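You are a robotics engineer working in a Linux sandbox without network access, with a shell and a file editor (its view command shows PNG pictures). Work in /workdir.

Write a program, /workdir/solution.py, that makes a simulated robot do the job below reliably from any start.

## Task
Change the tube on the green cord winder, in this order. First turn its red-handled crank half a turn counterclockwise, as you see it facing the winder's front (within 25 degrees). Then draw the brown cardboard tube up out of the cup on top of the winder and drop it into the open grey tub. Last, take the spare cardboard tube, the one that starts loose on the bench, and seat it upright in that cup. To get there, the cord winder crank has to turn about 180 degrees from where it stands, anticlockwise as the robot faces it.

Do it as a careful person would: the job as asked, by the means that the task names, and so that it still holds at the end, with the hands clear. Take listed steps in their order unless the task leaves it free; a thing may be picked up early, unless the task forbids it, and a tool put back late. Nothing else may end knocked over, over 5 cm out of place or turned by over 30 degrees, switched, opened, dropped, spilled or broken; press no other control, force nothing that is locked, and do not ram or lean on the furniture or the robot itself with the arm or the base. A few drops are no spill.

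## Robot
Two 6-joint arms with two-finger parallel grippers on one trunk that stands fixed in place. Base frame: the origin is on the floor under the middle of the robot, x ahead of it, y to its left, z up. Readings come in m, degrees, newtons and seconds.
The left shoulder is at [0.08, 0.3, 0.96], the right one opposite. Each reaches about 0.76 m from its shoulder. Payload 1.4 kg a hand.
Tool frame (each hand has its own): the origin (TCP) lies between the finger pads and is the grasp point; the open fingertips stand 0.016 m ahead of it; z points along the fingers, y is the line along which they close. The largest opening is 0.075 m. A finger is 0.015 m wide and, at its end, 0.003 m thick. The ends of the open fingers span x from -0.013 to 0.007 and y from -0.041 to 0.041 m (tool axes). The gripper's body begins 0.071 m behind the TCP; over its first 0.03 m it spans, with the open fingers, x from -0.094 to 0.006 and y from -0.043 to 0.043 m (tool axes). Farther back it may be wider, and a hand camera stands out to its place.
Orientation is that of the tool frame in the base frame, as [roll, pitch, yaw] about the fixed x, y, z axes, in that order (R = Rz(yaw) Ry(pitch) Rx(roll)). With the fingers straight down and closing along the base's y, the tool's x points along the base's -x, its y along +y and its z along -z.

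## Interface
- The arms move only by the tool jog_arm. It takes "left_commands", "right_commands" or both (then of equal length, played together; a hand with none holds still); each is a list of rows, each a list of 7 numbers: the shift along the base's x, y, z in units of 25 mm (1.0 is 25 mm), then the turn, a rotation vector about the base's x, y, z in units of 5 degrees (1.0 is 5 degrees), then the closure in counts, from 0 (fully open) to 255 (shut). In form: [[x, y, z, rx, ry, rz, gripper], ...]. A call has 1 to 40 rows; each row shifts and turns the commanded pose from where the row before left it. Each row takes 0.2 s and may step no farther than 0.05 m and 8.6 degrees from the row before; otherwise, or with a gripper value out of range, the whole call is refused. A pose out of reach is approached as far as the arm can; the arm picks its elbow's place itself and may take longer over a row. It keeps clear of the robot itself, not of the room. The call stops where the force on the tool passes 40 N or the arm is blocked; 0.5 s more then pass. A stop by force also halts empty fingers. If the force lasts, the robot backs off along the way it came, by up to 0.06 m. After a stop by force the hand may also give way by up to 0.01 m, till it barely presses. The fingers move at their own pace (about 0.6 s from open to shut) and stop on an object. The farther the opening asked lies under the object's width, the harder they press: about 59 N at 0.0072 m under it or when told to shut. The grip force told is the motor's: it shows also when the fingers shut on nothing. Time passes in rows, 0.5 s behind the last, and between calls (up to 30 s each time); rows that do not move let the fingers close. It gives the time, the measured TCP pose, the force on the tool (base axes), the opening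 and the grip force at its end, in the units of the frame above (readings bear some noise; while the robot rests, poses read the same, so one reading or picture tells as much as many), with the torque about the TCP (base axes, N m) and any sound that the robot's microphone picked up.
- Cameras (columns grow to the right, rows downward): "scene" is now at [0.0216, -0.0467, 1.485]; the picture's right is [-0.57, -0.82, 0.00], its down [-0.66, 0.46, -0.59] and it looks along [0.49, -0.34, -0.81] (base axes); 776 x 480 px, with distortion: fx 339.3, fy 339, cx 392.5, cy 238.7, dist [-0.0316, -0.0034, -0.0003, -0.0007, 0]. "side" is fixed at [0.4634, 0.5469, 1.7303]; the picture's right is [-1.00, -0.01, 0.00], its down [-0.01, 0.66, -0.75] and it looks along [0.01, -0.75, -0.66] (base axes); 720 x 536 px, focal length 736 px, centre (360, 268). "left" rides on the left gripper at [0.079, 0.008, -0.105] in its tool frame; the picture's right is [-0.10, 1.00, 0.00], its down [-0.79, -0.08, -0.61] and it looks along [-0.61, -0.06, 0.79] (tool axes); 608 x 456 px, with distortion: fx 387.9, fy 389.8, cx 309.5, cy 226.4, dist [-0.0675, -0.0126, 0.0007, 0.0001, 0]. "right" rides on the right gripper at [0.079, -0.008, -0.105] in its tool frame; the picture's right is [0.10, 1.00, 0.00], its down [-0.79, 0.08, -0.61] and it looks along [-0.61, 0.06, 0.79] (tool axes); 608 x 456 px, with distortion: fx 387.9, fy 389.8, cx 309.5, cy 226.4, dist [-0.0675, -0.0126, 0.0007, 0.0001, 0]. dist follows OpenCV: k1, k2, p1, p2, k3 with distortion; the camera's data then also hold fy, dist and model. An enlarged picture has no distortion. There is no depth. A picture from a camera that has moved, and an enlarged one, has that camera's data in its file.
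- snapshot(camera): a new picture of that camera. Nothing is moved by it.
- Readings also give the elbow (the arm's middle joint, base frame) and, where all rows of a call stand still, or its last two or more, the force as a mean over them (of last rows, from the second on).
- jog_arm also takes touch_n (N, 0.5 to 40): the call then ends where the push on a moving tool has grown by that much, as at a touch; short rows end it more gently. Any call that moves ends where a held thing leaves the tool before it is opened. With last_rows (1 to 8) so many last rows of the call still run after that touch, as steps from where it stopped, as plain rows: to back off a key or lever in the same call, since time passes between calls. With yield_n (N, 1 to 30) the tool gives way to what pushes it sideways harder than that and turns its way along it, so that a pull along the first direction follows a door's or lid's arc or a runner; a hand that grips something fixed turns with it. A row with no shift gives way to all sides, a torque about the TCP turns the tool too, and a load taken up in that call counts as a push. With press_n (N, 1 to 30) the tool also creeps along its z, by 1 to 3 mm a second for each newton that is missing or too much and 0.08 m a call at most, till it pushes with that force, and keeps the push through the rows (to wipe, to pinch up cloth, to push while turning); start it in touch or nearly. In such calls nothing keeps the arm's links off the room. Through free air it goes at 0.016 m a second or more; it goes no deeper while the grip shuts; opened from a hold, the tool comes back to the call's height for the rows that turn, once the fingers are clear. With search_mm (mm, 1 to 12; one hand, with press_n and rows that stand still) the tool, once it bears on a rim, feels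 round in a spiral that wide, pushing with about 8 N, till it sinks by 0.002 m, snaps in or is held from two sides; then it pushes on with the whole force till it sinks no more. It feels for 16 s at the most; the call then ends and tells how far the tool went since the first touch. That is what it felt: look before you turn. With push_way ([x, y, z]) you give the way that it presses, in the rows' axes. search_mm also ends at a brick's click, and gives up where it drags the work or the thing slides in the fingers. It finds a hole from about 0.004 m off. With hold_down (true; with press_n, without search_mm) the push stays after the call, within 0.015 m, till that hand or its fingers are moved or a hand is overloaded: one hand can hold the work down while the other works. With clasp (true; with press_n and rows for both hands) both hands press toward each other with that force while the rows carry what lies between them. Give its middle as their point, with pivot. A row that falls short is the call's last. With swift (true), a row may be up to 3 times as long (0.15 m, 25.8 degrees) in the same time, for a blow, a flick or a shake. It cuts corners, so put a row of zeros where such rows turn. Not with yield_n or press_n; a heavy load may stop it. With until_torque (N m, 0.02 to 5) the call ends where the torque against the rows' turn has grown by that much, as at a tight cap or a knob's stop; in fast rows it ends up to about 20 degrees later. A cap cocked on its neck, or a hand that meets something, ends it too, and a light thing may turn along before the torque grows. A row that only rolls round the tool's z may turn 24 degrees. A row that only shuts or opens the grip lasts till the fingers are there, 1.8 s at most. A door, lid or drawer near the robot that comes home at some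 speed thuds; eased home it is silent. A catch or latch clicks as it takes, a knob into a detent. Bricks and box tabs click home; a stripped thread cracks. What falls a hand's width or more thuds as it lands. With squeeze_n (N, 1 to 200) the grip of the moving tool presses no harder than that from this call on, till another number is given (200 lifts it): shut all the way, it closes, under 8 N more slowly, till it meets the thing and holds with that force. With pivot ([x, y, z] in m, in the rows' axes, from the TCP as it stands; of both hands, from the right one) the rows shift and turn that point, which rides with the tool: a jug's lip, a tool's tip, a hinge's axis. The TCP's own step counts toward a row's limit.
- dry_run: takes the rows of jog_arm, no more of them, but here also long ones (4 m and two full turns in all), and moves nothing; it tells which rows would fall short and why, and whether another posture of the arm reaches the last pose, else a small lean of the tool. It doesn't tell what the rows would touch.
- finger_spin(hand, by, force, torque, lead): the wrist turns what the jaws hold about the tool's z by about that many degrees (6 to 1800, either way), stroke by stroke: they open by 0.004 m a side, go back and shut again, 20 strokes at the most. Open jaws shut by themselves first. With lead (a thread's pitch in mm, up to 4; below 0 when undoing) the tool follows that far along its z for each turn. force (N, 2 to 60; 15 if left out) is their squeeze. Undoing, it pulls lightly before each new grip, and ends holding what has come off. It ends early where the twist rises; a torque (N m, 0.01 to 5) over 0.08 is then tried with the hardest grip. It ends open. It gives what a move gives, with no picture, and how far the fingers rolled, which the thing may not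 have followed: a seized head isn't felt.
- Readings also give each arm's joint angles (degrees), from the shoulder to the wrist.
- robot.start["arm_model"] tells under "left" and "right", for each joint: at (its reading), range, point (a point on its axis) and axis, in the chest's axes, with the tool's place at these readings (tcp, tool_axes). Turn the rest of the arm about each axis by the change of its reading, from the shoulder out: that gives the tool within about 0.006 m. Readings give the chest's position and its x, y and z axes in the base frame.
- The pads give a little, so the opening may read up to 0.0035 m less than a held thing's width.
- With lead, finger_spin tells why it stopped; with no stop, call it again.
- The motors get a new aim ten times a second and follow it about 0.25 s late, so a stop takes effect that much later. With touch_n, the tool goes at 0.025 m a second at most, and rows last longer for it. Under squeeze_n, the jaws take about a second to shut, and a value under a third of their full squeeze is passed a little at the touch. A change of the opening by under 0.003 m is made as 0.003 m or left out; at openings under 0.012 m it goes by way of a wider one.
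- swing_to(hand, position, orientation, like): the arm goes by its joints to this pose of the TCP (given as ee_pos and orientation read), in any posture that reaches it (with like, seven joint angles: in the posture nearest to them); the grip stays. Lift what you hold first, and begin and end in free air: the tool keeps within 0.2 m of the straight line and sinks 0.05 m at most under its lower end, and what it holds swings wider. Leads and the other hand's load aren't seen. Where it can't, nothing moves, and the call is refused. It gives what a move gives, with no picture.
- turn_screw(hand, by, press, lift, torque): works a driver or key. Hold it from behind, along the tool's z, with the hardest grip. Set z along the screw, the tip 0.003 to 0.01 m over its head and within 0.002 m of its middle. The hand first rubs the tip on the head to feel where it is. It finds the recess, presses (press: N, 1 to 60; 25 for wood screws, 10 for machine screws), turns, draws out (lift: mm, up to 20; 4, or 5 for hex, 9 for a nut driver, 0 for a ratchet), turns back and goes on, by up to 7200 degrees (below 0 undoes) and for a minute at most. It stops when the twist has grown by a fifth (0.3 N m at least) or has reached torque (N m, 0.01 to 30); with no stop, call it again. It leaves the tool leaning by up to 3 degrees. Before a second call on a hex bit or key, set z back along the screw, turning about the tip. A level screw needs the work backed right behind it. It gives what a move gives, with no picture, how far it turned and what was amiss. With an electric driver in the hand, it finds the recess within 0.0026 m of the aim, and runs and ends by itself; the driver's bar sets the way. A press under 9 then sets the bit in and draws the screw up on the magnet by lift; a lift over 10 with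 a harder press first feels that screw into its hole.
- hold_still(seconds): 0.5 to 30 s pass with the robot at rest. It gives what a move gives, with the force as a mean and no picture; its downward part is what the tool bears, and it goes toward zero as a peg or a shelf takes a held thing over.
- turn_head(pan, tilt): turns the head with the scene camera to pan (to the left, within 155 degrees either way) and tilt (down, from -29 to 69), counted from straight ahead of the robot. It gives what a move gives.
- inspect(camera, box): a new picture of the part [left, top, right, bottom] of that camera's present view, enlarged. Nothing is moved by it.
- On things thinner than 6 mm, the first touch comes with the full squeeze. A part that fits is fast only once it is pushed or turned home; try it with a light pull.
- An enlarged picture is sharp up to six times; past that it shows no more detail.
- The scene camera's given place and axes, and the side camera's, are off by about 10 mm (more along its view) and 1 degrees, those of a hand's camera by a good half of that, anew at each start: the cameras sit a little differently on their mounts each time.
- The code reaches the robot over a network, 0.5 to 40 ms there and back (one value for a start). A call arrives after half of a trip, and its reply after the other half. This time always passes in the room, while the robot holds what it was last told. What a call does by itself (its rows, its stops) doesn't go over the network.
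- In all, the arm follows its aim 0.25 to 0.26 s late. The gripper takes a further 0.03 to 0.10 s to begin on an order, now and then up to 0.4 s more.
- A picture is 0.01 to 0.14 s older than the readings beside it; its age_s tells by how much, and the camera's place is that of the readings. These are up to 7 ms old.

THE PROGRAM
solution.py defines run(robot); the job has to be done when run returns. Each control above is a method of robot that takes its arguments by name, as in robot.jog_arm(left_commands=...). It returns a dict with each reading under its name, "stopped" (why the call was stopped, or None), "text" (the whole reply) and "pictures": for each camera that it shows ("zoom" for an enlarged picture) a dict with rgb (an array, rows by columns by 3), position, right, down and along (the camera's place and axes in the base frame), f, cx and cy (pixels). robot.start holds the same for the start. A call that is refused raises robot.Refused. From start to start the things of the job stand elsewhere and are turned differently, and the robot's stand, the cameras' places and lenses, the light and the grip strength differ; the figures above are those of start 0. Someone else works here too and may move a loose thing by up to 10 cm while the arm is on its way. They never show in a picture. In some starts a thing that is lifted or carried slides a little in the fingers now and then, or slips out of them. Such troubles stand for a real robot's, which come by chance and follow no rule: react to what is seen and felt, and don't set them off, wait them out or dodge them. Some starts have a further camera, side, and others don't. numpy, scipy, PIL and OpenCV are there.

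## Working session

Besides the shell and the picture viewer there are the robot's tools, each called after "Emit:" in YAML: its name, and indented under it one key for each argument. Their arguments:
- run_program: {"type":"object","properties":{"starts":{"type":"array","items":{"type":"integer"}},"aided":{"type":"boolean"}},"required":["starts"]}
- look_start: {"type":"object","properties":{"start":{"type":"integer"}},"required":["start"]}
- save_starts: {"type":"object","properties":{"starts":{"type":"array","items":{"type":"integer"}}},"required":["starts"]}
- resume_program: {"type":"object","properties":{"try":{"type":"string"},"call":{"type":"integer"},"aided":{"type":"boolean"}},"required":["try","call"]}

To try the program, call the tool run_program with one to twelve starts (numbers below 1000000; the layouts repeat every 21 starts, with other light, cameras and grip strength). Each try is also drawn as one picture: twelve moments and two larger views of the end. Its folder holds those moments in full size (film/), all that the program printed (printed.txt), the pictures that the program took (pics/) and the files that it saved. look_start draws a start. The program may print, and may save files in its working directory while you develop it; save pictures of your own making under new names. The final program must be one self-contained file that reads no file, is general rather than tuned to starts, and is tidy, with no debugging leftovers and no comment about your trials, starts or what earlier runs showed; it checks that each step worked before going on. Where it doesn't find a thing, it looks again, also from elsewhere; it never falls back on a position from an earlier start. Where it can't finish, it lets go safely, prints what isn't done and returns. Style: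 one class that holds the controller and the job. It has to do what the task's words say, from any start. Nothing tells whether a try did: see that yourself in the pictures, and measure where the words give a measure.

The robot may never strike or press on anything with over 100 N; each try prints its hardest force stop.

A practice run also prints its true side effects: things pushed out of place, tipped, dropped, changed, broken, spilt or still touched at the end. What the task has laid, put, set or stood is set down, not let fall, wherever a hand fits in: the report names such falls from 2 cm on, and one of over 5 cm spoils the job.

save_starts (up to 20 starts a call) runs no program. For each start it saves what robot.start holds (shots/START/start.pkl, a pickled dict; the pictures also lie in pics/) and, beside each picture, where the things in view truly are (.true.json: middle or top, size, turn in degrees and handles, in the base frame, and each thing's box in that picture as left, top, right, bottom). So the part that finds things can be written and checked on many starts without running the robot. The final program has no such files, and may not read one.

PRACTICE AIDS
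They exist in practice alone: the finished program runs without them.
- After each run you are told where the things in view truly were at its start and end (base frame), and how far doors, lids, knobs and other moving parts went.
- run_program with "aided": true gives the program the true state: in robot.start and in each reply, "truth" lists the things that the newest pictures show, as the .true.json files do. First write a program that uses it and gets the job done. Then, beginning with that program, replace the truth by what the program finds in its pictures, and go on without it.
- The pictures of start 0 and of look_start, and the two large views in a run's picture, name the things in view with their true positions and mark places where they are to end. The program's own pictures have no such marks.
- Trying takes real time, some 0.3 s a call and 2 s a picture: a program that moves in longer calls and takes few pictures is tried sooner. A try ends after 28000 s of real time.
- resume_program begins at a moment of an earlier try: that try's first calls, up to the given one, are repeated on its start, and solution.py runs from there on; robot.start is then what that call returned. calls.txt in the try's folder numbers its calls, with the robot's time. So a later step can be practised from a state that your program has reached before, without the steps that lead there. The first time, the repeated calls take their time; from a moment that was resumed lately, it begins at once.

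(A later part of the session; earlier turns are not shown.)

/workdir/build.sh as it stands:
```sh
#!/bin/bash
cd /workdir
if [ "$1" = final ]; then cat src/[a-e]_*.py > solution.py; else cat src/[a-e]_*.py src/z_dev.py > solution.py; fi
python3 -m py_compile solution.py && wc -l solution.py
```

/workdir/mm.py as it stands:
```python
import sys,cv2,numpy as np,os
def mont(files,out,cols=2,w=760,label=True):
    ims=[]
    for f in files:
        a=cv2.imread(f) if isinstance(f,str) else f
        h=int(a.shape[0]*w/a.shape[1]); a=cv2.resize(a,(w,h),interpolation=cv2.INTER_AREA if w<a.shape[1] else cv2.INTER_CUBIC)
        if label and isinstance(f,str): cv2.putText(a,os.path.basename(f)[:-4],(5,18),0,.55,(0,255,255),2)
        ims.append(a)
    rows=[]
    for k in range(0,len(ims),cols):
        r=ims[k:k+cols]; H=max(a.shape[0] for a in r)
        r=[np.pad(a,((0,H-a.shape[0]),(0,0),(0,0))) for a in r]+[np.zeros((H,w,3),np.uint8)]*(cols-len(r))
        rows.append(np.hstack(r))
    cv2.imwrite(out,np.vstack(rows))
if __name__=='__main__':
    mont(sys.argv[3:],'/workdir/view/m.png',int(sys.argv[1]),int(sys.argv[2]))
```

```bash
cd /workdir && sed -n 361,700p src/e_job.py; cat src/z_dev.py
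```

```text
                                                         points, boxes), TIGHT if standing else 0.003)

    def plan_spot(self, suits):
        """The nearest bare spot that suits the held tube, and whether to stand it there."""
        here = self.held_tube()[0] * [1, 1, 0]
        spots = block([self.bench_front + 0.03, -0.3, 0], [self.bench_front + 0.23, 0.4, 0], (9, 29, 1))
        others = self.obstacles()[1:]
        for spot in sorted(spots, key=lambda spot: norm(spot - here) + 0.15 * (spot[0] < self.bench_front + 0.06)):
            patch = block(spot - [0.025, 0.035, 0], spot + [0.035, 0.035, 0])
            if distance_to(others, patch) < 0.005 or not is_bare(self.bench_view, patch):
                continue
            for standing in (True, False):
                pose = self.plan_put(self.held, self.hand, spot, standing)
                if pose and (suits is None or suits(tube_from_tool(self.held, pose))):
                    return spot, standing
        return None

    def plan_drop(self, held, hand):
        """Poses above the tub and in it for letting go of a tube held so; None if there are none."""
        heading, solid = self.heading_to(self.tub[0], hand), tube_solid(held)[::4]
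        options = []
        for dip, offset in itertools.product((0, 10, 20, 30, 40, 55), HEADINGS[:3]):
            axes = tool_axes(heading + offset, dip)
            hanging = solid @ axes.T
            for short in (0, 0.012, 0.024, 0.036):
                position = self.tub[0] - short * level(heading) - np.r_[(axes @ held[0])[:2], hanging[:, 2].min()]
                if within_tub(self.tub, hanging + position, 0.014):
                    above = position + UP * (TUB_HEIGHT + 0.02), axes
                    options += [(0.15 * (height + short) + 1e-4 * (abs(dip - 30) + abs(offset)),
                                 (above, (position + UP * height, axes))) for height in (0.016, 0.032, 0.048, 0.064)]
        boxes, points = self.obstacles(), np.vstack(hand_solids(NARROW))
        return best_plan(options, lambda poses: self.room(hand, poses, points, boxes), 0.01)

    def plan_route(self, start, goal):
        """The shortest of some detours up and back that keeps clear of things; None if none does."""
        solids = hand_solids(max(self.gap(), self.opening[self.hand]))
        if self.held is not None:
            solids.append(tube_solid(self.held)[::4])
        points, boxes = np.vstack(solids), self.obstacles()
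        ends = [(pose[0], self.room(self.hand, [pose], points, boxes)) for pose in (start, goal)]

        def cost(route):
            corners = np.array([pose[0] for pose in route])
            overhang = np.maximum(self.bench_front + 0.03 - corners[:, 0], 0).sum()
            return norm(np.diff(corners, axis=0), axis=1).sum() + 5 * overhang * (self.held is not None)

        heights = (0, 0.04, 0.08, 0.13, 0.19)
        routes = [[start, shifted(start, UP * rise - back * forward(start[1])),
                   shifted(goal, UP * fall - before * forward(goal[1])), goal]
                  for rise, fall, back, before in itertools.product(heights, heights, (0, 0.05, 0.11), (0, 0.05, 0.11))]
        best, least_lack = None, 0.012
        for route in sorted(routes, key=cost):
            lack = 0.0
            for pose in (pose for leg in zip(route, route[1:]) for pose in between(*leg, 0.02, 8)):
                needed = min(ROOMY, *(room + 0.2 * norm(pose[0] - end) for end, room in ends)) - 0.003
                lack = max(lack, needed - self.room(self.hand, [pose], points, boxes))
                if lack >= least_lack:
                    break
            else:
                best, least_lack = route[1:], lack
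                if lack == 0:
                    break
        return best

    # --------------------------------------------------------------------------------------- looking

    def find_winder(self):
        """Lay the map on the winder, turning the head until it shows."""
        for pan in (0, -35, 35):
            self.head = np.zeros(3), np.eye(3)
            self.aim_head(pan)
            guess = guess_winder(self.wide_view)
            if guess is None:
                continue
            self.head = -guess[0] @ guess[1], guess[1].T
            self.aim_head(pan)
            if self.register_head():
                shift, axes = self.head
                camera = self.wide_view["origin"]
                self.facing = turn(UP * bearing(axes[0]))
                self.origin = (camera - shift) @ axes - self.facing @ camera
                self.twist = dict.fromkeys(SIDES, self.facing)
                self.near_hand = "left" if self.origin[1] > 0 else "right"
                return
        raise RuntimeError("the winder is not to be seen")

    def aim_head(self, pan):
        self.reading = self.robot.turn_head(pan=pan, tilt=45)
        self.wide_view = self.head_view()

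    def register_head(self):
        """Correct the head camera's pose by the winder's outline; False if that doesn't fit."""
        view = self.head_view(np.array([0.03, 0, 0.085]), 0.17)
        before = view["origin"], view["axes"]
        if not register(view):
            return False
        change = view["axes"] @ before[1].T
        self.head = view["origin"] + change @ (self.head[0] - before[0]), change @ self.head[1]
        self.wide_view.update(origin=view["origin"], axes=change @ self.wide_view["axes"])
        return True

    def head_view(self, centre=None, radius=None):
        """The head camera's view in the map, enlarged round a point, with the working arm masked."""
        if centre is None:
            picture = self.robot.snapshot(camera="scene")["pictures"]["scene"]
        else:
            size = np.array(self.wide_view["hidden"].shape[::-1])
            half = size / size[1] * radius * pixels_per_metre(self.wide_view, centre)
            half = np.minimum(half, size / 2)
            middle = np.clip(project(self.wide_view, centre)[0], half, size - half)
            box = [int(edge) for edge in np.r_[middle - half, middle + half]]
            picture = self.robot.inspect(camera="scene", box=box)["pictures"]["zoom"]
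        view = make_view(picture)
        view["origin"], view["axes"] = placed(view["origin"], *self.head), self.head[1] @ view["axes"]
        posture = arm_posture(self.hand, *self.read_pose(self.hand))
        if self.tub is not None and posture:
            pose = self.pose()
            solids = [placed(solid, *pose) for solid in hand_solids(self.gap())]
            solids += arm_solids((posture[0] - self.origin) @ self.facing)
            view["hidden"] = grown(silhouette(view, *solids), 0.002 * pixels_per_metre(view, pose[0]))
        return view

    def hand_view(self):
        """The working hand's view in the map, with its fingers masked."""
        view = make_view(self.robot.snapshot(camera=self.hand)["pictures"][self.hand])
        (position, axes), pose = self.read_pose(self.hand), self.pose()
        camera = (view["origin"] - position) @ axes + self.mount.get(self.hand, 0)
        view["origin"], view["axes"] = placed(camera, *pose), pose[1] @ axes.T @ view["axes"]
        view["hidden"] = grown(silhouette(view, *(placed(finger, *pose) for finger in fingers(self.gap()))), 2)
        return view

    def calibrate_hand(self):
        """Find how far the parked hand's camera sits from its given place, by the fingertips.

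        Of two pictures at different dips, only the fingers are dark in both.
        """
        views = []
        for dip in (25, 12):
            self.follow([self.to_map(park_pose(self.hand, dip))])
            views.append(self.hand_view())
        light = cv2.GaussianBlur(np.max([view["rgb"].mean(axis=2) for view in views], axis=0), (0, 0), 0.8)
        view, pose = views[-1], self.pose()
        tips = placed(np.array([[0.006, side * (self.gap() / 2 + 0.002), 0.0155] for side in (-1, 1)]), *pose)
        lines = [sight_line(view, find_fingertip(light, pixel)) for pixel in project(view, tips)]
        across = [np.eye(3) - np.outer(line, line) for line in lines]
        offset = np.linalg.solve(sum(across), sum(part @ (tip - view["origin"]) for part, tip in zip(across, tips)))
        self.mount[self.hand] = offset @ pose[1] if norm(offset) < 0.025 else np.zeros(3)

    def bench_views(self):
        """Views of the bench, each from a wider angle or another way than the one before."""
        middle = np.array([0.03, 0.08, 0.03])
        if self.held is not None:
            yield self.head_view(middle, 0.28)
        self.park()
        yield self.head_view(middle, 0.28)
        for side in (1, -1, 0):
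            self.aim_head(bearing(self.origin) + 12 + 20 * side)
            if self.register_head():
                yield self.head_view(middle + [0, 0.25 * side, 0], 0.36)

    def survey(self):
        """Find the crank's angle, the tub and the tubes afresh."""
        for view in self.bench_views():
            if self.bench_front is None:
                self.bench_front = find_bench_front(view)
            if self.held is not None:
                view["hidden"] |= grown(silhouette(view, tube_solid(self.held_tube())), 8)
            region = block([self.bench_front, -0.55, 0], [0.36, 0.7, 0])
            crank, tub = find_crank(view), find_tub(view, region)
            if crank is None or tub is None:
                continue
            middle = 0 if self.crank_goal is None else self.crank_goal - 90
            self.crank, self.tub, self.bench_view = middle + (crank - middle + 180) % 360 - 180, tub, view
            if self.identify_tubes(view, region):
                return
        raise RuntimeError("the crank, the tub or a tube is not to be seen")

    def identify_tubes(self, view, region):
        """Tell the tubes in view apart by where each was last; False if one is not accounted for."""
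        def mismatch(order):
            return sum(0.6 if tube is None else 0.3 if self.tubes[name] is None else norm(tube[0] - self.tubes[name][0])
                       for name, tube in zip(names, order))

        names = [name for name in self.tubes if name != self.held_name]
        found = find_loose_tubes(view, region, self.tub) + [find_tube_in_cup(view), None, None]
        for name, tube in zip(names, min(itertools.permutations(found, len(names)), key=mismatch)):
            if tube is not None:
                self.tubes[name] = tube
            elif name == "old" and (within_tub(self.tub, self.tubes[name][0]) or shows_tube_in_tub(view, self.tub)):
                del self.tubes[name]
            else:
                return False
        return True

    def align(self, parts, window, what):
        """Correct where the hand is in the map by what its camera sees of some parts."""
        view, pose = self.hand_view(), self.pose()
        shift, spin, quality = find_near(view, parts, pose[0], window, 3 if len(parts) > 1 else 1.5)
        if quality < 0.5 or norm(shift) > window:
            raise RuntimeError(f"{what} is not where it was")
        self.origin = self.origin + self.facing @ (shift @ turn(spin))
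        self.twist[self.hand] = self.twist[self.hand] @ turn(spin)

    def check_held(self):
        """Measure how the tube sits in the fingers; gives how far its foot has moved in them."""
        view, pose, before = self.hand_view(), self.pose(), self.held
        for tilt in (0, 15, -15, 30, -30):
            tube = tube_from_tool([turn([0, tilt, 0]) @ part for part in before], pose)
            shift, spin, quality = find_near(view, [tube_part(tube)], tube[0], 0.016, 3)
            if quality > 0.65:
                self.held = tube_in_tool((tube[0] + shift, turn(spin) @ tube[1]), pose)
                break
        return norm(foot_of(self.held) - foot_of(before))

    def sight_held(self, view):
        """Correct where the hand is in the map by where the head camera sees the held tube."""
        tube = self.held_tube()
        shift, _, quality = fit_pose(view, [tube_part(tube)], foot_of(tube), [0.004, 0.004, 0.0005, 1.5, 1.5, 0],
                                     reaches=(20, 14, 9, 6, 4, 3, 3))
        if quality > 0.5:
            self.origin = self.origin - self.facing @ shift

    # ---------------------------------------------------------------------------------------- moving

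    def read_pose(self, hand):
        axes = Rotation.from_euler("xyz", self.reading[hand + "_orientation"], degrees=True).as_matrix()
        return np.array(self.reading[hand + "_ee_pos"], float), axes

    def to_base(self, pose, hand):
        return self.origin + self.facing @ pose[0], self.twist[hand] @ pose[1]

    def to_map(self, pose):
        return (pose[0] - self.origin) @ self.facing, self.twist[self.hand].T @ pose[1]

    def pose(self):
        return self.to_map(self.read_pose(self.hand))

    def gap(self):
        return self.reading[self.hand + "_finger_gap"]

    def held_tube(self):
        return tube_from_tool(self.held, self.pose())

    def use(self, hand):
        if hand != self.hand:
            self.park()
            self.hand = hand
        if hand not in self.mount:
            self.calibrate_hand()

    def park(self):
        goal = self.to_map(park_pose(self.hand))
        if norm(goal[0] - self.pose()[0]) > 0.03:
            self.travel(goal)

    def travel(self, goal):
        route = self.plan_route(self.pose(), goal)
        if route is None:
            raise RuntimeError("there is no clear way for the hand")
        self.follow(route)

    def back_out(self):
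        """Leave the work by the way that was noted on going in."""
        if self.way_out is not None:
            if self.held is None and self.opening[self.hand] == 0:
                self.release(AJAR)
            way_out, self.way_out = self.way_out, None
            self.follow([way_out], 0.012)

    def creep(self, goal, tolerance=0.0015, step=0.007):
        """Go straight to a position in short moves, each aimed anew, without pressing on anything."""
        start = self.pose()[0]
        aims = np.linspace(start, goal, int(norm(goal - start) / step) + 2)[1:]
        for aim in [*aims, goal, goal, goal]:
            position, command = self.pose()[0], self.to_map(self.command[self.hand])
            if norm((goal - position) * [1, 1, 0.5]) < tolerance or norm(command[0] - position) > 0.018:
                return
            self.follow([shifted(command, aim - position)])

    def follow(self, poses, step=0.025):
        """Move the tool along straight lines through poses of the map."""
        steps, last = [], self.command[self.hand]
        for goal in poses:
            for pose in between(last, self.to_base(goal, self.hand), step, 6):
                if norm(pose[0] - last[0]) > 1e-5 or norm(turn_between(last[1], pose[1])) > 1e-3:
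                    steps.append(pose)
                    last = pose
        for first in range(0, len(steps), 40):
            self.jog(steps[first:first + 40])

    def grip(self, squeeze, width, what):
        self.opening[self.hand] = 0
        self.jog([self.command[self.hand]] * 3, squeeze_n=squeeze)
        if abs(self.gap() - width) > 0.006:
            raise RuntimeError(f"the fingers did not close on {what}")

    def release(self, opening):
        self.forget_held()
        self.opening[self.hand] = opening
        self.jog([self.command[self.hand]] * 2)

    def forget_held(self):
        if self.held is not None:
            self.tubes[self.held_name] = self.held_tube()
            self.held_name = self.held = None

    def jog(self, steps, **options):
        """Send one call of rows through poses of the base frame, and see how it went."""
        closure = round(255 * (1 - self.opening[self.hand] / WIDE))
        rows = [[*((after[0] - before[0]) / 0.025).tolist(), *(turn_between(before[1], after[1]) / 5).tolist(), closure]
                for before, after in zip([self.command[self.hand], *steps], steps)]
        self.reading = self.robot.jog_arm(**{self.hand + "_commands": rows}, **options)
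        stopped, short = self.reading["stopped"], "out of reach" in self.reading["text"]
        self.command[self.hand] = self.read_pose(self.hand) if stopped or short else steps[-1]
        if self.held is not None and (stopped or self.gap() < 0.024):
            self.reading = self.robot.hold_still(seconds=1.5)
            if self.gap() < 0.02:
                self.forget_held()
                raise RuntimeError("the tube slipped out of the fingers")
        if stopped or norm(self.command[self.hand][0] - steps[-1][0]) > 0.012:
            raise RuntimeError(stopped or "the arm fell short")


def run(robot):
    TubeChange(robot).run()


# ===== development logging (not in the final program)
import pickle as _pk, sys as _sys, time as _time
np.set_printoptions(suppress=True, linewidth=200)
_LOG = []; _OUT = open('dev.txt', 'w'); _N = [0]; _J = [None]
def _p(*a): print('%5.1f' % _J[0].reading['time'], *a, file=_OUT, flush=True)
_print = print
_fit = fit_pose
def fit_pose(view, parts, pivot, spread, *a, **k):
    sh, sp, q = _fit(view, parts, pivot, spread, *a, **k)
    f = _sys._getframe(1); who = f.f_code.co_name + '<' + f.f_back.f_code.co_name
    view.setdefault('fits', []).append((who, q, [project(view, placed(s - pivot, pivot + sh, turn(sp))) for s, _, _ in parts]))
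    if not who.startswith(('find_crank', 'find_on', 'find_tube_in')) or q < 0.6:
        _p('  fit', view.get('n'), who, 'q%.2f' % q, (sh * 1e3).round(1), sp.round(1))
    return sh, sp, q
_VIEWS = []
_mv = make_view
def make_view(picture):
    _flush(); v = _mv(picture); _N[0] += 1; v['n'] = _N[0]; _VIEWS.append((v, picture)); return v
def _flush():
    while _VIEWS:
        v, pic = _VIEWS.pop()
        im = np.clip(v['rgb'], 0, 255).astype(np.uint8)[..., ::-1].copy()
        cs, _ = cv2.findContours(v['hidden'], cv2.RETR_LIST, cv2.CHAIN_APPROX_SIMPLE); cv2.drawContours(im, cs, -1, (255, 128, 0), 1)
        for who, q, outs in v.get('fits', []):
            for o in outs:
                cv2.polylines(im, [np.round(cv2.convexHull(np.clip(o, -3000, 3000).astype(np.float32)) * 16).astype(np.int32)], True, (0, 255, 0) if q > .6 else (0, 0, 255), 1, cv2.LINE_AA, 4)
        if im.shape[1] == 608: im = im[::-1, ::-1].copy()
        cv2.putText(im, '%d %s' % (v['n'], v['fits'][-1][0] if 'fits' in v else ''), (5, 22), 0, .7, (0, 255, 255), 2)
        cv2.imwrite('v%03d.jpg' % v['n'], im, [cv2.IMWRITE_JPEG_QUALITY, 88])
        _LOG.append(dict(n=v['n'], origin=v['origin'], axes=v['axes'], lens=v['lens']))
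def _ps(pose):
    z = pose[1][:, 2]
    return '%s h%.0f d%.0f r%.0f' % ((pose[0] * 1e3).round().astype(int), bearing(forward(pose[1])), -np.degrees(np.arcsin(np.clip(z[2], -1, 1))), np.degrees(np.arcsin(pose[1][2, 1])))
def _ts(t): return None if t is None else '%s%s' % ((t[0] * 1e3).round(1), t[1].round(2))
def _wrap(name, after):
    old = getattr(TubeChange, name)
    def new(self, *a, **k):
        _J[0] = self; t0 = _time.process_time()
        try: r = old(self, *a, **k)
        except Exception as e:
            if not hasattr(e, 'told'): e.told = 1; _p('RAISE in', name, repr(e), self.reading['stopped'], self.reading['text'].split('\n')[-2:])
            raise
        msg = after(self, r, *a)
        if msg: _p(name, msg, 'cpu%.1f' % (_time.process_time() - t0) if _time.process_time() - t0 > 1.5 else '')
        return r
    setattr(TubeChange, name, new)
def _jog(s, r, steps):
    if _sys._getframe(3).f_code.co_name == 'creep' and not VERBOSE: return
    return 'n%d %s err %s F%s gap %.1f %s' % (len(steps), _ps(s.pose()), ((s.read_pose(s.hand)[0] - steps[-1][0]) * 1e3).round().astype(int), np.round(s.reading[s.hand + '_contact_force']).astype(int), s.gap() * 1e3, [l for l in s.reading['text'].split('\n') if not l.startswith(('left_', 'right_', 'chest', 'head', 'time')) and 'allow a turn' not in l] or '')
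VERBOSE = False
_wrap('jog', _jog)
_wrap('creep', lambda s, r, goal, *a: '%s off %s cmd %s' % (_ps(s.pose()), ((s.pose()[0] - goal) * 1e3).round(1), ((s.command[s.hand][0] - s.read_pose(s.hand)[0]) * 1e3).round().astype(int)))
_wrap('survey', lambda s, r: 'crank %.1f tub %s %.0f' % (s.crank, (s.tub[0][:2] * 1e3).round(), bearing(s.tub[1][:, 0])) + ' ' + ' '.join('%s %s' % (k, _ts(t)) for k, t in s.tubes.items()))
_wrap('check_held', lambda s, r: '%s slide %.1f foot %s' % (_ts(s.held), r * 1e3, (foot_of(s.held_tube()) * 1e3).round(1)))
_wrap('sight_held', lambda s, r, v: 'foot %s' % (foot_of(s.held_tube()) * 1e3).round(1))
_wrap('calibrate_hand', lambda s, r: str((s.mount[s.hand] * 1e3).round(1)))
_wrap('find_winder', lambda s, r: str((s.origin * 1e3).round(1)) + ' %.1f' % bearing(s.facing[:, 0]))
_wrap('plan_route', lambda s, r, *a: 'NONE' if r is None else ' > '.join(str((p[0] * 1e3).round().astype(int)) for p in r))
_wrap('plan_spot', lambda s, r, *a: str(r))
for _n in ('pick', 'stroke', 'drop_into_tub', 'seat', 'set_down'): _wrap(_n, lambda s, r, *a: '== done %s %s' % (s.hand, r))
for _n in ('align', 'aim_head', 'stow_arms'): _wrap(_n, lambda s, r, *a: None)
def run(robot):
    job = TubeChange(robot); _J[0] = job
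    try: job.run()
    finally: _flush(); _pk.dump(_LOG, open('views.pkl', 'wb'))
```

```bash
cd /workdir && cat mock.py; cat dev.py; cat t11.py
```

```text
import sys,time,glob,pickle
exec(''.join(open(f).read() for f in sorted(glob.glob('/workdir/src/[a-e]_*.py'))))
import kin
np.set_printoptions(suppress=True,linewidth=200)
class Mock:
    class Refused(Exception): pass
    def __init__(s,i):
        s.start={k:v for k,v in kin.load(0).items() if k!='pictures'}; s.r=dict(s.start); s.t=0; s.n=0
    def jog_arm(s,squeeze_n=None,**k):
        (h,rows),=k.items(); h=h.split('_')[0]; assert 1<=len(rows)<=40
        p=np.array(s.r[h+'_ee_pos']); R=Rotation.from_euler('xyz',s.r[h+'_orientation'],degrees=True).as_matrix(); s.r=dict(s.r); s.r['text']=''
        for r in rows:
            assert norm(r[:3])<=2 and norm(r[3:6])*5<=8.6
            q=p+np.array(r[:3])*.025; Q=turn(np.array(r[3:6])*5)@R
            if arm_posture(h,q,Q) is None and s.n>3: s.r['text']='out of reach'; print('   OUT OF REACH',q); break
            p,R=q,Q
        s.r[h+'_ee_pos']=p; s.r[h+'_orientation']=Rotation.from_matrix(R).as_euler('xyz',degrees=True)
        s.r[h+'_finger_gap']=max(.075*(1-r[6]/255),0) or (s.r[h+'_finger_gap'] if squeeze_n is None else .022 if squeeze_n>20 else .029)
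        s.t+=.5+.2*len(rows); s.n+=1; s.r['stopped']=None; return s.r
def ps(pose): return 'h%.0f d%.0f'%(bearing(forward(pose[1])),-np.degrees(np.arcsin(pose[1][2,2])))
class J(TubeChange):
    def setup(s,i,spare=None,tub=None):
        T=kin.truth(i); s.O=np.array(T['cord winder cup seat']['top'])*[1,1,0]+[0,0,.86]; s.log=[]
        s.tubes['spare']=spare or (np.array(T['spare']['centre'])-s.O,UP)
        t=T['tag tub']; s.T=((np.array(t['centre'])-s.O)*[1,1,0]+(0 if tub is None else tub),turn(UP*t.get('yaw',t.get('turn'))))
    def find_winder(s): s.origin=s.O; s.tub=s.T; s.crank=0; s.bench_front=-.143
    def survey(s):
        if s.held is None: s.park()
        if 'old' in s.tubes and s.held_name!='old' and within_tub(s.tub,s.tubes['old'][0]): del s.tubes['old']
    def align(s,*a): pass
    def check_held(s): return 0
    def sight_held(s,v): pass
    def head_view(s,*a): globals()['find_tub']=lambda *a:s.tub
    def calibrate_hand(s): s.mount[s.hand]=0
    def stroke(s,poses):
        super().stroke(poses); s.crank+=90; m=poses[len(poses)//2][1]; s.log.append('stroke r%.0f d%.0f'%(np.degrees(np.arctan2(-m[2,1],m[1,1])),np.degrees(np.arccos(m[0,2]))))
    def grip(s,q,w,what):
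        super().grip(q,w,what)
        if w>.025: s.log.append('%s:%s %s'%(s.hand[0],what.split()[1],ps(s.pose())))
    def release(s,o):
        if s.held is not None: t=s.held_tube(); s.log.append('->%s%s %s'%((foot_of(t)*1e3).round().astype(int),'' if stands(t) else 'L',ps(s.pose())))
        super().release(o)
is_bare=lambda *a:True
def go(i,**k):
    import io,contextlib
    m=Mock(i); j=J(m); j.setup(i,**k); t0=time.time(); out=io.StringIO()
    with contextlib.redirect_stdout(out): j.run()
    bad=[l for l in out.getvalue().split('\n') if l and not l.startswith('Done')]
    print(i,' | '.join(j.log),'t%.0f cpu%.0f'%(m.t,time.time()-t0),sorted(set(bad)) or '',flush=True)
if __name__=='__main__':
    for i in (map(int,sys.argv[1:]) if sys.argv[1:] else range(21)): go(i)
import pickle, json, glob, os, sys
for _f in ['a_head','b_geom','c_model','d_vision']:
    exec(open(f'/workdir/src/{_f}.py').read())
from mm import mont
np.set_printoptions(suppress=True,linewidth=170)
def draw(view,solids,img=None,col=(0,0,255),k=1):
    if img is None: img=cv2.resize(np.clip(view['rgb'],0,255).astype(np.uint8)[...,::-1],None,fx=k,fy=k,interpolation=cv2.INTER_CUBIC)
    for s in solids:
        h=cv2.convexHull(np.clip((project(view,s)+.5)*k-.5,-9000,9000).astype(np.float32))
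        cv2.polylines(img,[np.round(h*16).astype(np.int32)],True,col,1,cv2.LINE_AA,4)
    return img
RUNS=[1,2,3,5,8,9,10,11,13,17,34,39]
def log6(r): return {e['tag']:e for e in pickle.load(open(f'/workdir/runs/006_start{r}/log.pkl','rb'))}
from mock import *
for i in (9,16,17):
    j=J(Mock(i)); j.setup(i); j.find_winder(); j.crank=180; tube=j.tubes['spare']; del j.tubes['old']
    print(i,tube[0].round(3),j.tub[0].round(3),round(bearing(j.tub[1][:,0])),j.O)
    boxes=j.obstacles(tube); names='bench plate body cup cone g1 g2 t1 t2 t3 t4 handle arm'.split()
    boxes[4]=(np.array([.15,0,.055]),turn(UP*45),np.array([.039,.039,.045]),.034)
    for hand in SIDES:
      cam=placed(block([-0.0125]*3,[0.0125]*3,(3,3,3)),[0.088,0.008*SIDES[hand],-0.119],turn([0,-37.6,0]))
      for gh,depth,op in ((.05,.002,AJAR),(.056,-.002,NARROW),(.06,-.005,NARROW),(.063,-.005,.042)):
        best=[]
        sol=hand_solids(op); sol[4]=cam; allp=np.vstack(sol)
        for dip in range(14,40,2):
          for off in range(-40,41,4):
            h=j.heading_to(tube[0],hand)+off; g=(tube[0]+UP*(gh-.035)+depth*level(h),tool_axes(h,dip))
            best.append((j.room(hand,[g,shifted(g,UP*.015),shifted(g,.015*UP-.05*level(h))],allp,boxes),dip,off,h))
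        r,dip,off,h=max(best); g=(tube[0]+UP*(gh-.035)+depth*level(h),tool_axes(h,dip)); res=[]
        po=arm_posture(hand,*j.to_base(g,hand))
        if po: res.append((round(po[1]*1e3),'reach'))
        for pn,so in zip('f f palm motor cam stalk'.split(),sol):
            res+=[(round(distance_to([b],placed(so,*g))*1e3),pn+'-'+n) for b,n in zip(boxes,names)]
        print('  ',hand,gh,depth,'room %.1f dip %d off %d'%(r*1e3,dip,off),sorted(res)[:4])
```

```bash
cd /workdir && ./build.sh
```

```text
1317 solution.py
```

Emit:
run_program:
  starts: [105,106]

```text
start 105: the program ran to its end; ended at 131 s after 100 calls; force stops 0; side effects: none; picture: runs/007_start105/film.png
truly, at the start (base frame, m): cord winder crank middle [0.511, -0.25, 0.997], turned to -0.0 degrees (shut 0.0, open 360.0); cardboard core middle [0.59, -0.25, 1.051], turned 180.0 degrees; tag tub middle [0.655, -0.072, 0.89], turned 109.0 degrees; cardboard core middle [0.548, -0.084, 0.895], turned -82.0 degrees; cord winder cup seat top [0.59, -0.25, 1.015], turned -90.0 degrees; cord winder cup middle [0.59, -0.25, 1.021], turned to -0.0 degrees (shut 0.0, open 360.0); bare screen middle [0.7, 0.3, 0.871], turned -90.0 degrees; cone of draw cord middle [0.716, -0.25, 0.933], turned -180.0 degrees; ticket printer clear key middle [0.699, -0.589, 0.928], slid to -0.0 (shut 0.0, open 0.002); ticket printer seven key middle [0.713, -0.589, 0.941], slid to -0.0 (shut 0.0, open 0.002); ticket printer zero key middle [0.699, -0.61, 0.928], slid to -0.0 (shut 0.0, open 0.002); ticket printer four key middle [0.727, -0.589, 0.954], slid to -0.0 (shut 0.0, open 0.002); ticket printer eight key middle [0.713, -0.61, 0.941], slid to -0.0 (shut 0.0, open 0.002); ticket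 printer ok key middle [0.699, -0.631, 0.928], slid to -0.0 (shut 0.0, open 0.002)
truly, at the end (base frame, m): cord winder crank middle [0.511, -0.25, 0.933], turned to -179.7 degrees (shut 0.0, open 360.0); cardboard core middle [0.661, -0.068, 0.899], turned 28.0 degrees; tag tub middle [0.655, -0.072, 0.89], turned 109.0 degrees; cardboard core middle [0.59, -0.25, 1.051], turned -101.0 degrees; cord winder cup seat top [0.59, -0.25, 1.015], turned 91.0 degrees; cord winder cup middle [0.59, -0.25, 1.021], turned to -539.1 degrees (shut 0.0, open 360.0)
truly, parts that move: cord winder crank turns from 0 (shut) to 360 (open) degrees: -0 at the start, -180.4 to -0 on the way, -179.7 at the end; cord winder cup turns from 0 (shut) to 360 (open) degrees: -0 at the start, -541.1 to -0 on the way, -539.1 at the end; ticket printer clear key slides from 0 (shut) to 2 (open) mm: -0 at the start, -0 to -0 on the way, -0 at the end; ticket printer seven key slides from 0 (shut) to 2 (open) mm: -0 at the start, -0 to -0 on the way, -0 at the end; ticket printer zero key slides from 0 (shut) to 2 (open) mm: -0 at the start, -0 to -0 on the way, -0 at the end; ticket printer four key slides from 0 (shut) to 2 (open) mm: -0 at the start, -0 to -0 on the way, -0 at the end; ticket printer eight key slides from 0 (shut) to 2 (open) mm: -0 at the start, -0 to -0 on the way, -0 at the end; ticket printer ok key slides from 0 (shut) to 2 (open) mm: -0 at the start, -0 to -0 on the way, -0 at the end
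Done: drawing the arms back
Done: finding the things
Done: turning the crank
Done: dropping the old tube into the tub
Done: seating the spare tube

start 106: the program ran to its end; ended at 185 s after 179 calls; force stops 0; side effects: none; picture: runs/007_start106/film.png
truly, at the start (base frame, m): cord winder crank middle [0.511, -0.25, 0.997], turned to -0.0 degrees (shut 0.0, open 360.0); cardboard core middle [0.59, -0.25, 1.051], turned 180.0 degrees; tag tub middle [0.667, 0.034, 0.89], turned 99.0 degrees; cardboard core middle [0.471, -0.146, 0.895], turned -84.0 degrees; cord winder cup seat top [0.59, -0.25, 1.015], turned -90.0 degrees; cord winder cup middle [0.59, -0.25, 1.021], turned to -0.0 degrees (shut 0.0, open 360.0); bare screen middle [0.7, 0.3, 0.871], turned -90.0 degrees; cone of draw cord middle [0.77, -0.25, 0.933], turned 180.0 degrees; ticket printer clear key middle [0.699, -0.589, 0.928], slid to -0.0 (shut 0.0, open 0.002); ticket printer seven key middle [0.713, -0.589, 0.941], slid to -0.0 (shut 0.0, open 0.002); ticket printer zero key middle [0.699, -0.61, 0.928], slid to -0.0 (shut 0.0, open 0.002); ticket printer four key middle [0.727, -0.589, 0.954], slid to -0.0 (shut 0.0, open 0.002); ticket printer eight key middle [0.713, -0.61, 0.941], slid to -0.0 (shut 0.0, open 0.002)
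truly, at the end (base frame, m): cord winder crank middle [0.511, -0.248, 0.933], turned to -176.9 degrees (shut 0.0, open 360.0); cardboard core middle [0.672, 0.042, 0.899], turned 32.0 degrees; tag tub middle [0.667, 0.034, 0.89], turned 99.0 degrees; cardboard core middle [0.471, -0.146, 0.895], turned -84.0 degrees; cord winder cup seat top [0.59, -0.25, 1.015], turned 99.0 degrees; cord winder cup middle [0.59, -0.25, 1.021], turned to -530.6 degrees (shut 0.0, open 360.0)
truly, parts that move: cord winder crank turns from 0 (shut) to 360 (open) degrees: -0 at the start, -176.9 to -0 on the way, -176.9 at the end; cord winder cup turns from 0 (shut) to 360 (open) degrees: -0 at the start, -530.6 to -0 on the way, -530.6 at the end; ticket printer clear key slides from 0 (shut) to 2 (open) mm: -0 at the start, -0 to -0 on the way, -0 at the end; ticket printer seven key slides from 0 (shut) to 2 (open) mm: -0 at the start, -0 to -0 on the way, -0 at the end; ticket printer zero key slides from 0 (shut) to 2 (open) mm: -0 at the start, -0 to -0 on the way, -0 at the end; ticket printer four key slides from 0 (shut) to 2 (open) mm: -0 at the start, -0 to -0 on the way, -0 at the end; ticket printer eight key slides from 0 (shut) to 2 (open) mm: -0 at the start, -0 to -0 on the way, -0 at the end; ticket printer one key slides from 0 (shut) to 2 (open) mm: -0 at the start, -0 to -0 on the way, -0 at the end
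Done: drawing the arms back
Done: finding the things
Done: turning the crank
Looking again: the crank, the tub or a tube is not to be seen
Looking again: the crank, the tub or a tube is not to be seen
Looking again: the crank, the tub or a tube is not to be seen
Looking again: the crank, the tub or a tube is not to be seen
Looking again: the crank, the tub or a tube is not to be seen
Looking again: the crank, the tub or a tube is not to be seen
Looking again: the crank, the tub or a tube is not to be seen
Looking again: the crank, the tub or a tube is not to be seen
Not done: dropping the old tube into the tub; seating the spare tube
```

```bash
cd /workdir && cat runs/007_start105/dev.txt | cut -c1-190; ls runs/007_start105 | head -60 | tr '\n' ' '
```

```text
  3.6 jog n15 [ 301  417 1081] h-0 d25 r0 err [ 1 -3  1] F[ 2 -3  0] gap 74.9  
  7.1 jog n15 [ 300 -422 1081] h-0 d25 r0 err [ 0 -2  1] F[ 1  2 -2] gap 74.9  
 10.5   fit 3 register<register_head q0.88 [-28.9   9.   30.7] [-0.1 -0.5  0.8]
 10.5   fit 3 register<register_head q0.95 [ 0.5 -0.2 -0.8] [ 0.1 -0.   0.1]
 10.5 find_winder [ 601.5 -239.1  870.5] 0.8 
 10.5   fit 4 find_on_bench<find_loose_tubes q0.39 [-3.8  4.8 -0. ] [-0.  -0.   4.1]
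 10.5 survey crank -0.3 tub [ 66. 180.] 110 old [  0.9  -0.3 191.2][0.   0.01 1.  ] spare [-43.  166.9  35. ][0. 0. 1.] cpu1.6
 13.5 jog n3 [-304 -177  211] h-1 d12 r-0 err [0 0 1] F[ 1 -1  3] gap 74.9  
 13.5 calibrate_hand [-4.5  0.6  8.3] 
 13.5 plan_route [-304 -177  211] > [-208    0  167] > [-208    0  167] 
 16.2 jog n10 [-211   -1  161] h0 d26 r-0 err [-3 -1 -6] F[-3 -2 -5] gap 74.9  
 16.2   fit 7 find_near<align q0.92 [ -2.7  -8.3 -18.9] [-1.   0.6 -0.7]
 16.2 plan_route [-208    7  180] > [-302 -168  229] > [-302 -168  229] 
 18.8 jog n10 [-302 -169  226] h-1 d25 r1 err [-1 -1 -3] F[ 0  2 -4] gap 74.9  
 18.8   fit 8 find_on_bench<find_loose_tubes q0.39 [-3.1  5.1  0. ] [-0.  -0.   3.2]
 18.8 survey crank -0.2 tub [ 66. 180.] 110 old [  0.9  -0.2 191.2][0.   0.01 1.  ] spare [-42.9 167.1  35. ][0. 0. 1.] 
 18.8 plan_route [-302 -169  226] > [-163    0  167] > [-163    0  167] 
 22.6 jog n11 [-164    1  170] h1 d14 r55 err [-1  1  3] F[-2 -1  3] gap 56.2  
 22.6   fit 9 find_near<align q0.86 [ 3.1  1.3 -0.3] [0.6 1.3 0. ]
 24.4 jog n6 [-100    1  168] h1 d14 r55 err [-2  1  1] F[-4  0  0] gap 56.2  
 24.4 creep [-100    1  168] h1 d14 r55 off [-1.7  0.8  1. ] cmd [ 2 -1 -1] 
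 27.3 jog n3 [-99  -1 167] h-0 d14 r55 err [-1 -1  0] F[-3  1  0] gap 22.0  
 31.5 jog n18 [-101   59  109] h0 d21 r-36 err [-2 -3  4] F[2 1 4] gap 22.0  
 32.3 jog n1 [-101   60  105] h0 d20 r-40 err [-3 -2  4] F[-1 -2  4] gap 22.0  
 33.0 jog n1 [-101   59  105] h0 d20 r-40 err [0 0 0] F[-1 -2 -1] gap 22.0  
 34.1 jog n2 [-101   60  105] h0 d20 r-40 err [0 0 0] F[ 0 -1  0] gap 55.8  
 35.8 jog n6 [-160   63  104] h1 d20 r-40 err [ 5  3 -1] F[ 4  2 -1] gap 55.8  
 35.8 stroke == done right None 
 35.8 plan_route [-160   63  104] > [-305 -170  229] > [-305 -170  229] 
 39.1 jog n14 [-307 -167  225] h-1 d23 r0 err [-2  2 -4] F[ 1  3 -4] gap 55.8  
 39.1   fit 10 find_on_bench<find_loose_tubes q0.39 [-1.5  3.2 -0. ] [-0.  -0.   4.4]
 39.1 survey crank 95.1 tub [ 66. 180.] 110 old [  1.   -0.4 191.2][0. 0. 1.] spare [-42.9 166.9  35. ][0. 0. 1.] cpu1.7
 39.1 plan_route [-307 -167  225] > [-163   62  100] > [-163   62  100] 
 44.2 jog n13 [-162   66  102] h0 d9 r67 err [1 4 2] F[1 0 0] gap 55.8  
 44.2   fit 11 find_near<align q0.82 [-0.5  0.2  0.3] [-0.2  0.5 -0.4]
 46.0 jog n6 [-98  65 101] h2 d9 r67 err [0 3 1] F[-5  0  2] gap 55.8  
 46.7 creep [-98  62 100] h2 d9 r67 off [0.3 0.4 0.2] cmd [ 0 -4 -1] 
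 49.6 jog n3 [-98  62  99] h1 d9 r67 err [0 4 0] F[-2  0  0] gap 21.6  
 53.6 jog n17 [-102   -3   41] h-1 d25 r-17 err [-4 -3 -2] F[-4 -2  2] gap 21.2  
 54.3 jog n1 [-102   -1   41] h-1 d25 r-16 err [-4 -5 -2] F[-7 -2  2] gap 21.6  
 55.0 jog n1 [-103   -2   41] h-1 d25 r-17 err [ 0 -1  0] F[-4 -2  0] gap 21.6  
 56.1 jog n2 [-102   -1   42] h-1 d25 r-17 err [0 1 1] F[-3 -1  0] gap 55.4  
 57.8 jog n6 [-165   -1   37] h-1 d25 r-17 err [ 3  2 -4] F[ 4  1 -1] gap 55.4  
 57.8 stroke == done right None 
 57.8 plan_route [-165   -1   37] > [-304 -170  229] > [-304 -170  229] 
 61.0 jog n13 [-303 -167  226] h-0 d23 r1 err [ 1  3 -3] F[ 1  3 -5] gap 55.4  
 61.0   fit 12 find_on_bench<find_loose_tubes q0.39 [-4.2  5.3 -0. ] [-0.  -0.   3.7]
 61.0 survey crank 179.6 tub [ 66. 180.] 110 old [  1.   -0.3 191.3][0.   0.01 1.  ] spare [-42.9 166.9  35. ][0. 0. 1.] 
 61.0   fit 13 find_on_bench<find_loose_tubes q0.37 [-4.7  5.2 -0. ] [-0.  -0.   4.1]
 61.0 survey crank 179.6 tub [ 66. 180.] 110 old [  0.9  -0.3 191.3][0.   0.01 1.  ] spare [-43.  166.9  35. ][0. 0. 1.] 
 61.0 plan_route [-303 -167  226] > [-57  -5 221] > [-57  -5 221] 
 66.7 jog n13 [-57  -5 220] h5 d30 r-0 err [ 0  1 -1] F[-8 -2 -5] gap 74.9  
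 66.7   fit 14 find_near<align q0.99 [-6.4 -2.4  0.8] [-0.   0.1 -0.1]
 68.2 jog n5 [  3   1 208] h5 d30 r-0 err [0 2 2] F[-8 -1 -3] gap 74.9  
 68.2   fit 15 find_near<align q1.00 [-0.6 -3.2 -0.4] [-0.  -0.1  0. ]
 69.8 creep [  3   0 204] h5 d30 r0 off [ 0.2 -0.1 -2.1] cmd [-1 -4 -2] 
 73.9 jog n3 [  3  -1 200] h5 d30 r0 err [ 2  3 -2] F[-3  0  0] gap 28.4  
 77.5 creep [  4   0 252] h5 d30 r0 off [0.8 0.  0.9] cmd [-1 -4 -2] 
 77.5   fit 16 find_near<check_held q0.81 [ 0.6 -1.   0. ] [ 0. -1. -0.]
 77.5 check_held [ 8.9 -0.5  3.1][-0.86  0.01 -0.52] slide 1.6 foot [  2.8  -0.9 207.9] 
 77.5 pick == done right None 
 77.5 plan_route [  4   0 252] > [-26 122 255] > [ 67 181 125] 
 81.0 jog n14 [ 66 181 124] h32 d31 r0 err [-1  0  0] F[-9 -4 -2] gap 28.4  
 81.0   fit 17 find_near<check_held q0.77 [ 0.6 -0.1  0.1] [0.1 0.  0.1]
 81.0 check_held [ 8.5 -0.9  3.5][-0.86  0.01 -0.52] slide 0.7 foot [ 65.5 179.6  80.3] 
 81.0   fit 18 sight_held<new q1.00 [-5.1 -0.4 -0.1] [-0.  -0.2  0. ]
 81.0 sight_held foot [ 60.4 179.2  80.2] 
 82.3 creep [ 70 183 129] h32 d30 r0 off [2.4 1.8 4.9] cmd [-1 -2 -5] 
 83.8 jog n5 [ 71 184  71] h32 d30 r-0 err [ 3  3 11] F[ 1 -1  2] gap 28.4  
 84.9 jog n2 [ 71 184  70] h32 d30 r0 err [ 3  3 10] F[ 0 -1  1] gap 45.7  
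 86.6 jog n6 [ 70 184 111] h32 d31 r0 err [  2   3 -13] F[ 7  2 -1] gap 45.7  
 86.6 drop_into_tub == done right True 
 86.6 plan_route [-23 125 191] > [-302 -165  228] > [-302 -165  228] 
 91.8 jog n23 [-302 -161  227] h-0 d23 r1 err [ 0  4 -1] F[ 1  2 -2] gap 45.7  
 91.8 survey crank 179.6 tub [ 66. 180.] 110 spare [-42.9 167.   35. ][0. 0. 1.] cpu1.6
 91.8 survey crank 179.6 tub [ 66. 180.] 110 spare [-43.  166.9  35. ][0. 0. 1.] 
 91.8 plan_route [-302 -161  227] > [-96 145  65] > [-96 145  65] 
 99.0 jog n18 [-103  146   64] h23 d30 r0 err [-6  1 -1] F[-4 -2  2] gap 74.5  
 99.0   fit 21 find_near<align q0.97 [-0.4  2.6  1.1] [-0.8 -0.2  0.2]
100.8 jog n6 [-43 170  55] h22 d30 r1 err [-2  2  5] F[-8 -4  0] gap 74.5  
100.8   fit 22 find_near<align q0.93 [-0.3 -2.2 -0.8] [-0.5  0.4 -0.2]
103.0 creep [-41 167  49] h22 d30 r1 off [ 0.1 -1.  -0.7] cmd [ 3 -3 -3] 
107.1 jog n3 [-40 167  50] h23 d30 r1 err [-2  3  4] F[-3 -1  0] gap 28.1  
109.9 creep [-40 168  95] h23 d31 r0 off [0.7 0.8 0.4] cmd [ 0 -3  8] 
109.9   fit 23 find_near<check_held q0.83 [ 1.3 -1.5  0.8] [ 1.6 -2.3 -0.1]
109.9 check_held [13.4 -0.8  5.3][-0.84 -0.   -0.54] slide 2.9 foot [-41.5 167.7  46.2] 
109.9 pick == done right None 
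109.9 plan_route [-36 169 136] > [-47  -3 290] > [  3   1 250] 
113.9 jog n15 [ -3   5 252] h4 d33 r0 err [-6  4  2] F[0 1 0] gap 28.1  
113.9   fit 24 find_near<check_held q0.90 [ 0.1  0.5 -0. ] [-0.1 -0.5 -0.6]
113.9 check_held [13.4 -0.3  5.4][-0.84  0.   -0.54] slide 0.6 foot [ -5.6   4.5 203. ] 
116.8 creep [  3   1 237] h4 d33 r0 off [0.6 0.2 0. ] cmd [ 1 -5  3] 
116.8   fit 25 find_near<check_held q0.87 [ 1.  -0.1  0.1] [-0.3  1.9  0. ]
116.8 check_held [12.7 -0.4  6.2][-0.86  0.   -0.51] slide 0.3 foot [  0.5   0.1 188.2] 
116.8   fit 26 sight_held<new q1.00 [-1.2  0.8 -0.1] [-0.2  0.1 -0. ]
116.8 sight_held foot [ -0.7   0.9 188.1] 
119.2 creep [  3   0 232] h4 d33 r0 off [ 0.  -0.6 -0. ] cmd [ 1 -5  5] 
119.2   fit 27 find_near<check_held q0.89 [-0.1  0.1  0.1] [-0.1  0.7 -0.2]
119.2 check_held [12.6 -0.3  6.1][-0.86  0.   -0.5 ] slide 0.6 foot [ -0.6  -0.6 183.2] 
119.2   fit 28 sight_held<new q1.00 [ 0.3  0.1 -0. ] [ 0.1  0.  -0. ]
119.2 sight_held foot [ -0.3  -0.5 183.1] 
124.3 creep [  4   0 207] h4 d32 r0 off [ 0.5 -0.2  0.8] cmd [-4 -3  0] 
124.3   fit 29 find_near<check_held q0.79 [0.  0.1 0.1] [ 0.   0.1 -0. ]
124.3 check_held [12.5 -0.2  6. ][-0.87  0.   -0.5 ] slide 0.2 foot [  0.7   0.  157.9] 
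125.9 jog n2 [  4   1 207] h4 d32 r0 err [4 4 0] F[0 0 1] gap 56.2  
127.4 jog n5 [-47   0 227] h4 d32 r0 err [4 3 1] F[ 4 -1  1] gap 56.2  
127.4 seat == done right None 
127.4 plan_route [-47   0 227] > [-298 -164  228] > [-298 -164  228] 
130.7 jog n13 [-295 -160  232] h-0 d22 r1 err [4 4 4] F[3 0 4] gap 56.2  
130.7   fit 30 find_on_bench<find_loose_tubes q0.37 [-4.4  3.2 -0. ] [-0.  -0.   6.5]
130.7 survey crank 179.6 tub [ 66. 180.] 110 spare [  1.3  -0.6 191.3][0. 0. 1.] 
calls.txt dev.txt film film.png pics printed.txt solution.py v001.jpg v002.jpg v003.jpg v004.jpg v005.jpg v006.jpg v007.jpg v008.jpg v009.jpg v010.jpg v011.jpg v012.jpg v013.jpg v014.jpg v015.jpg v016.jpg v017.jpg v018.jpg v019.jpg v020.jpg v021.jpg v022.jpg v023.jpg v024.jpg v025.jpg v026.jpg v027.jpg v028.jpg v029.jpg v030.jpg views.pkl 
```

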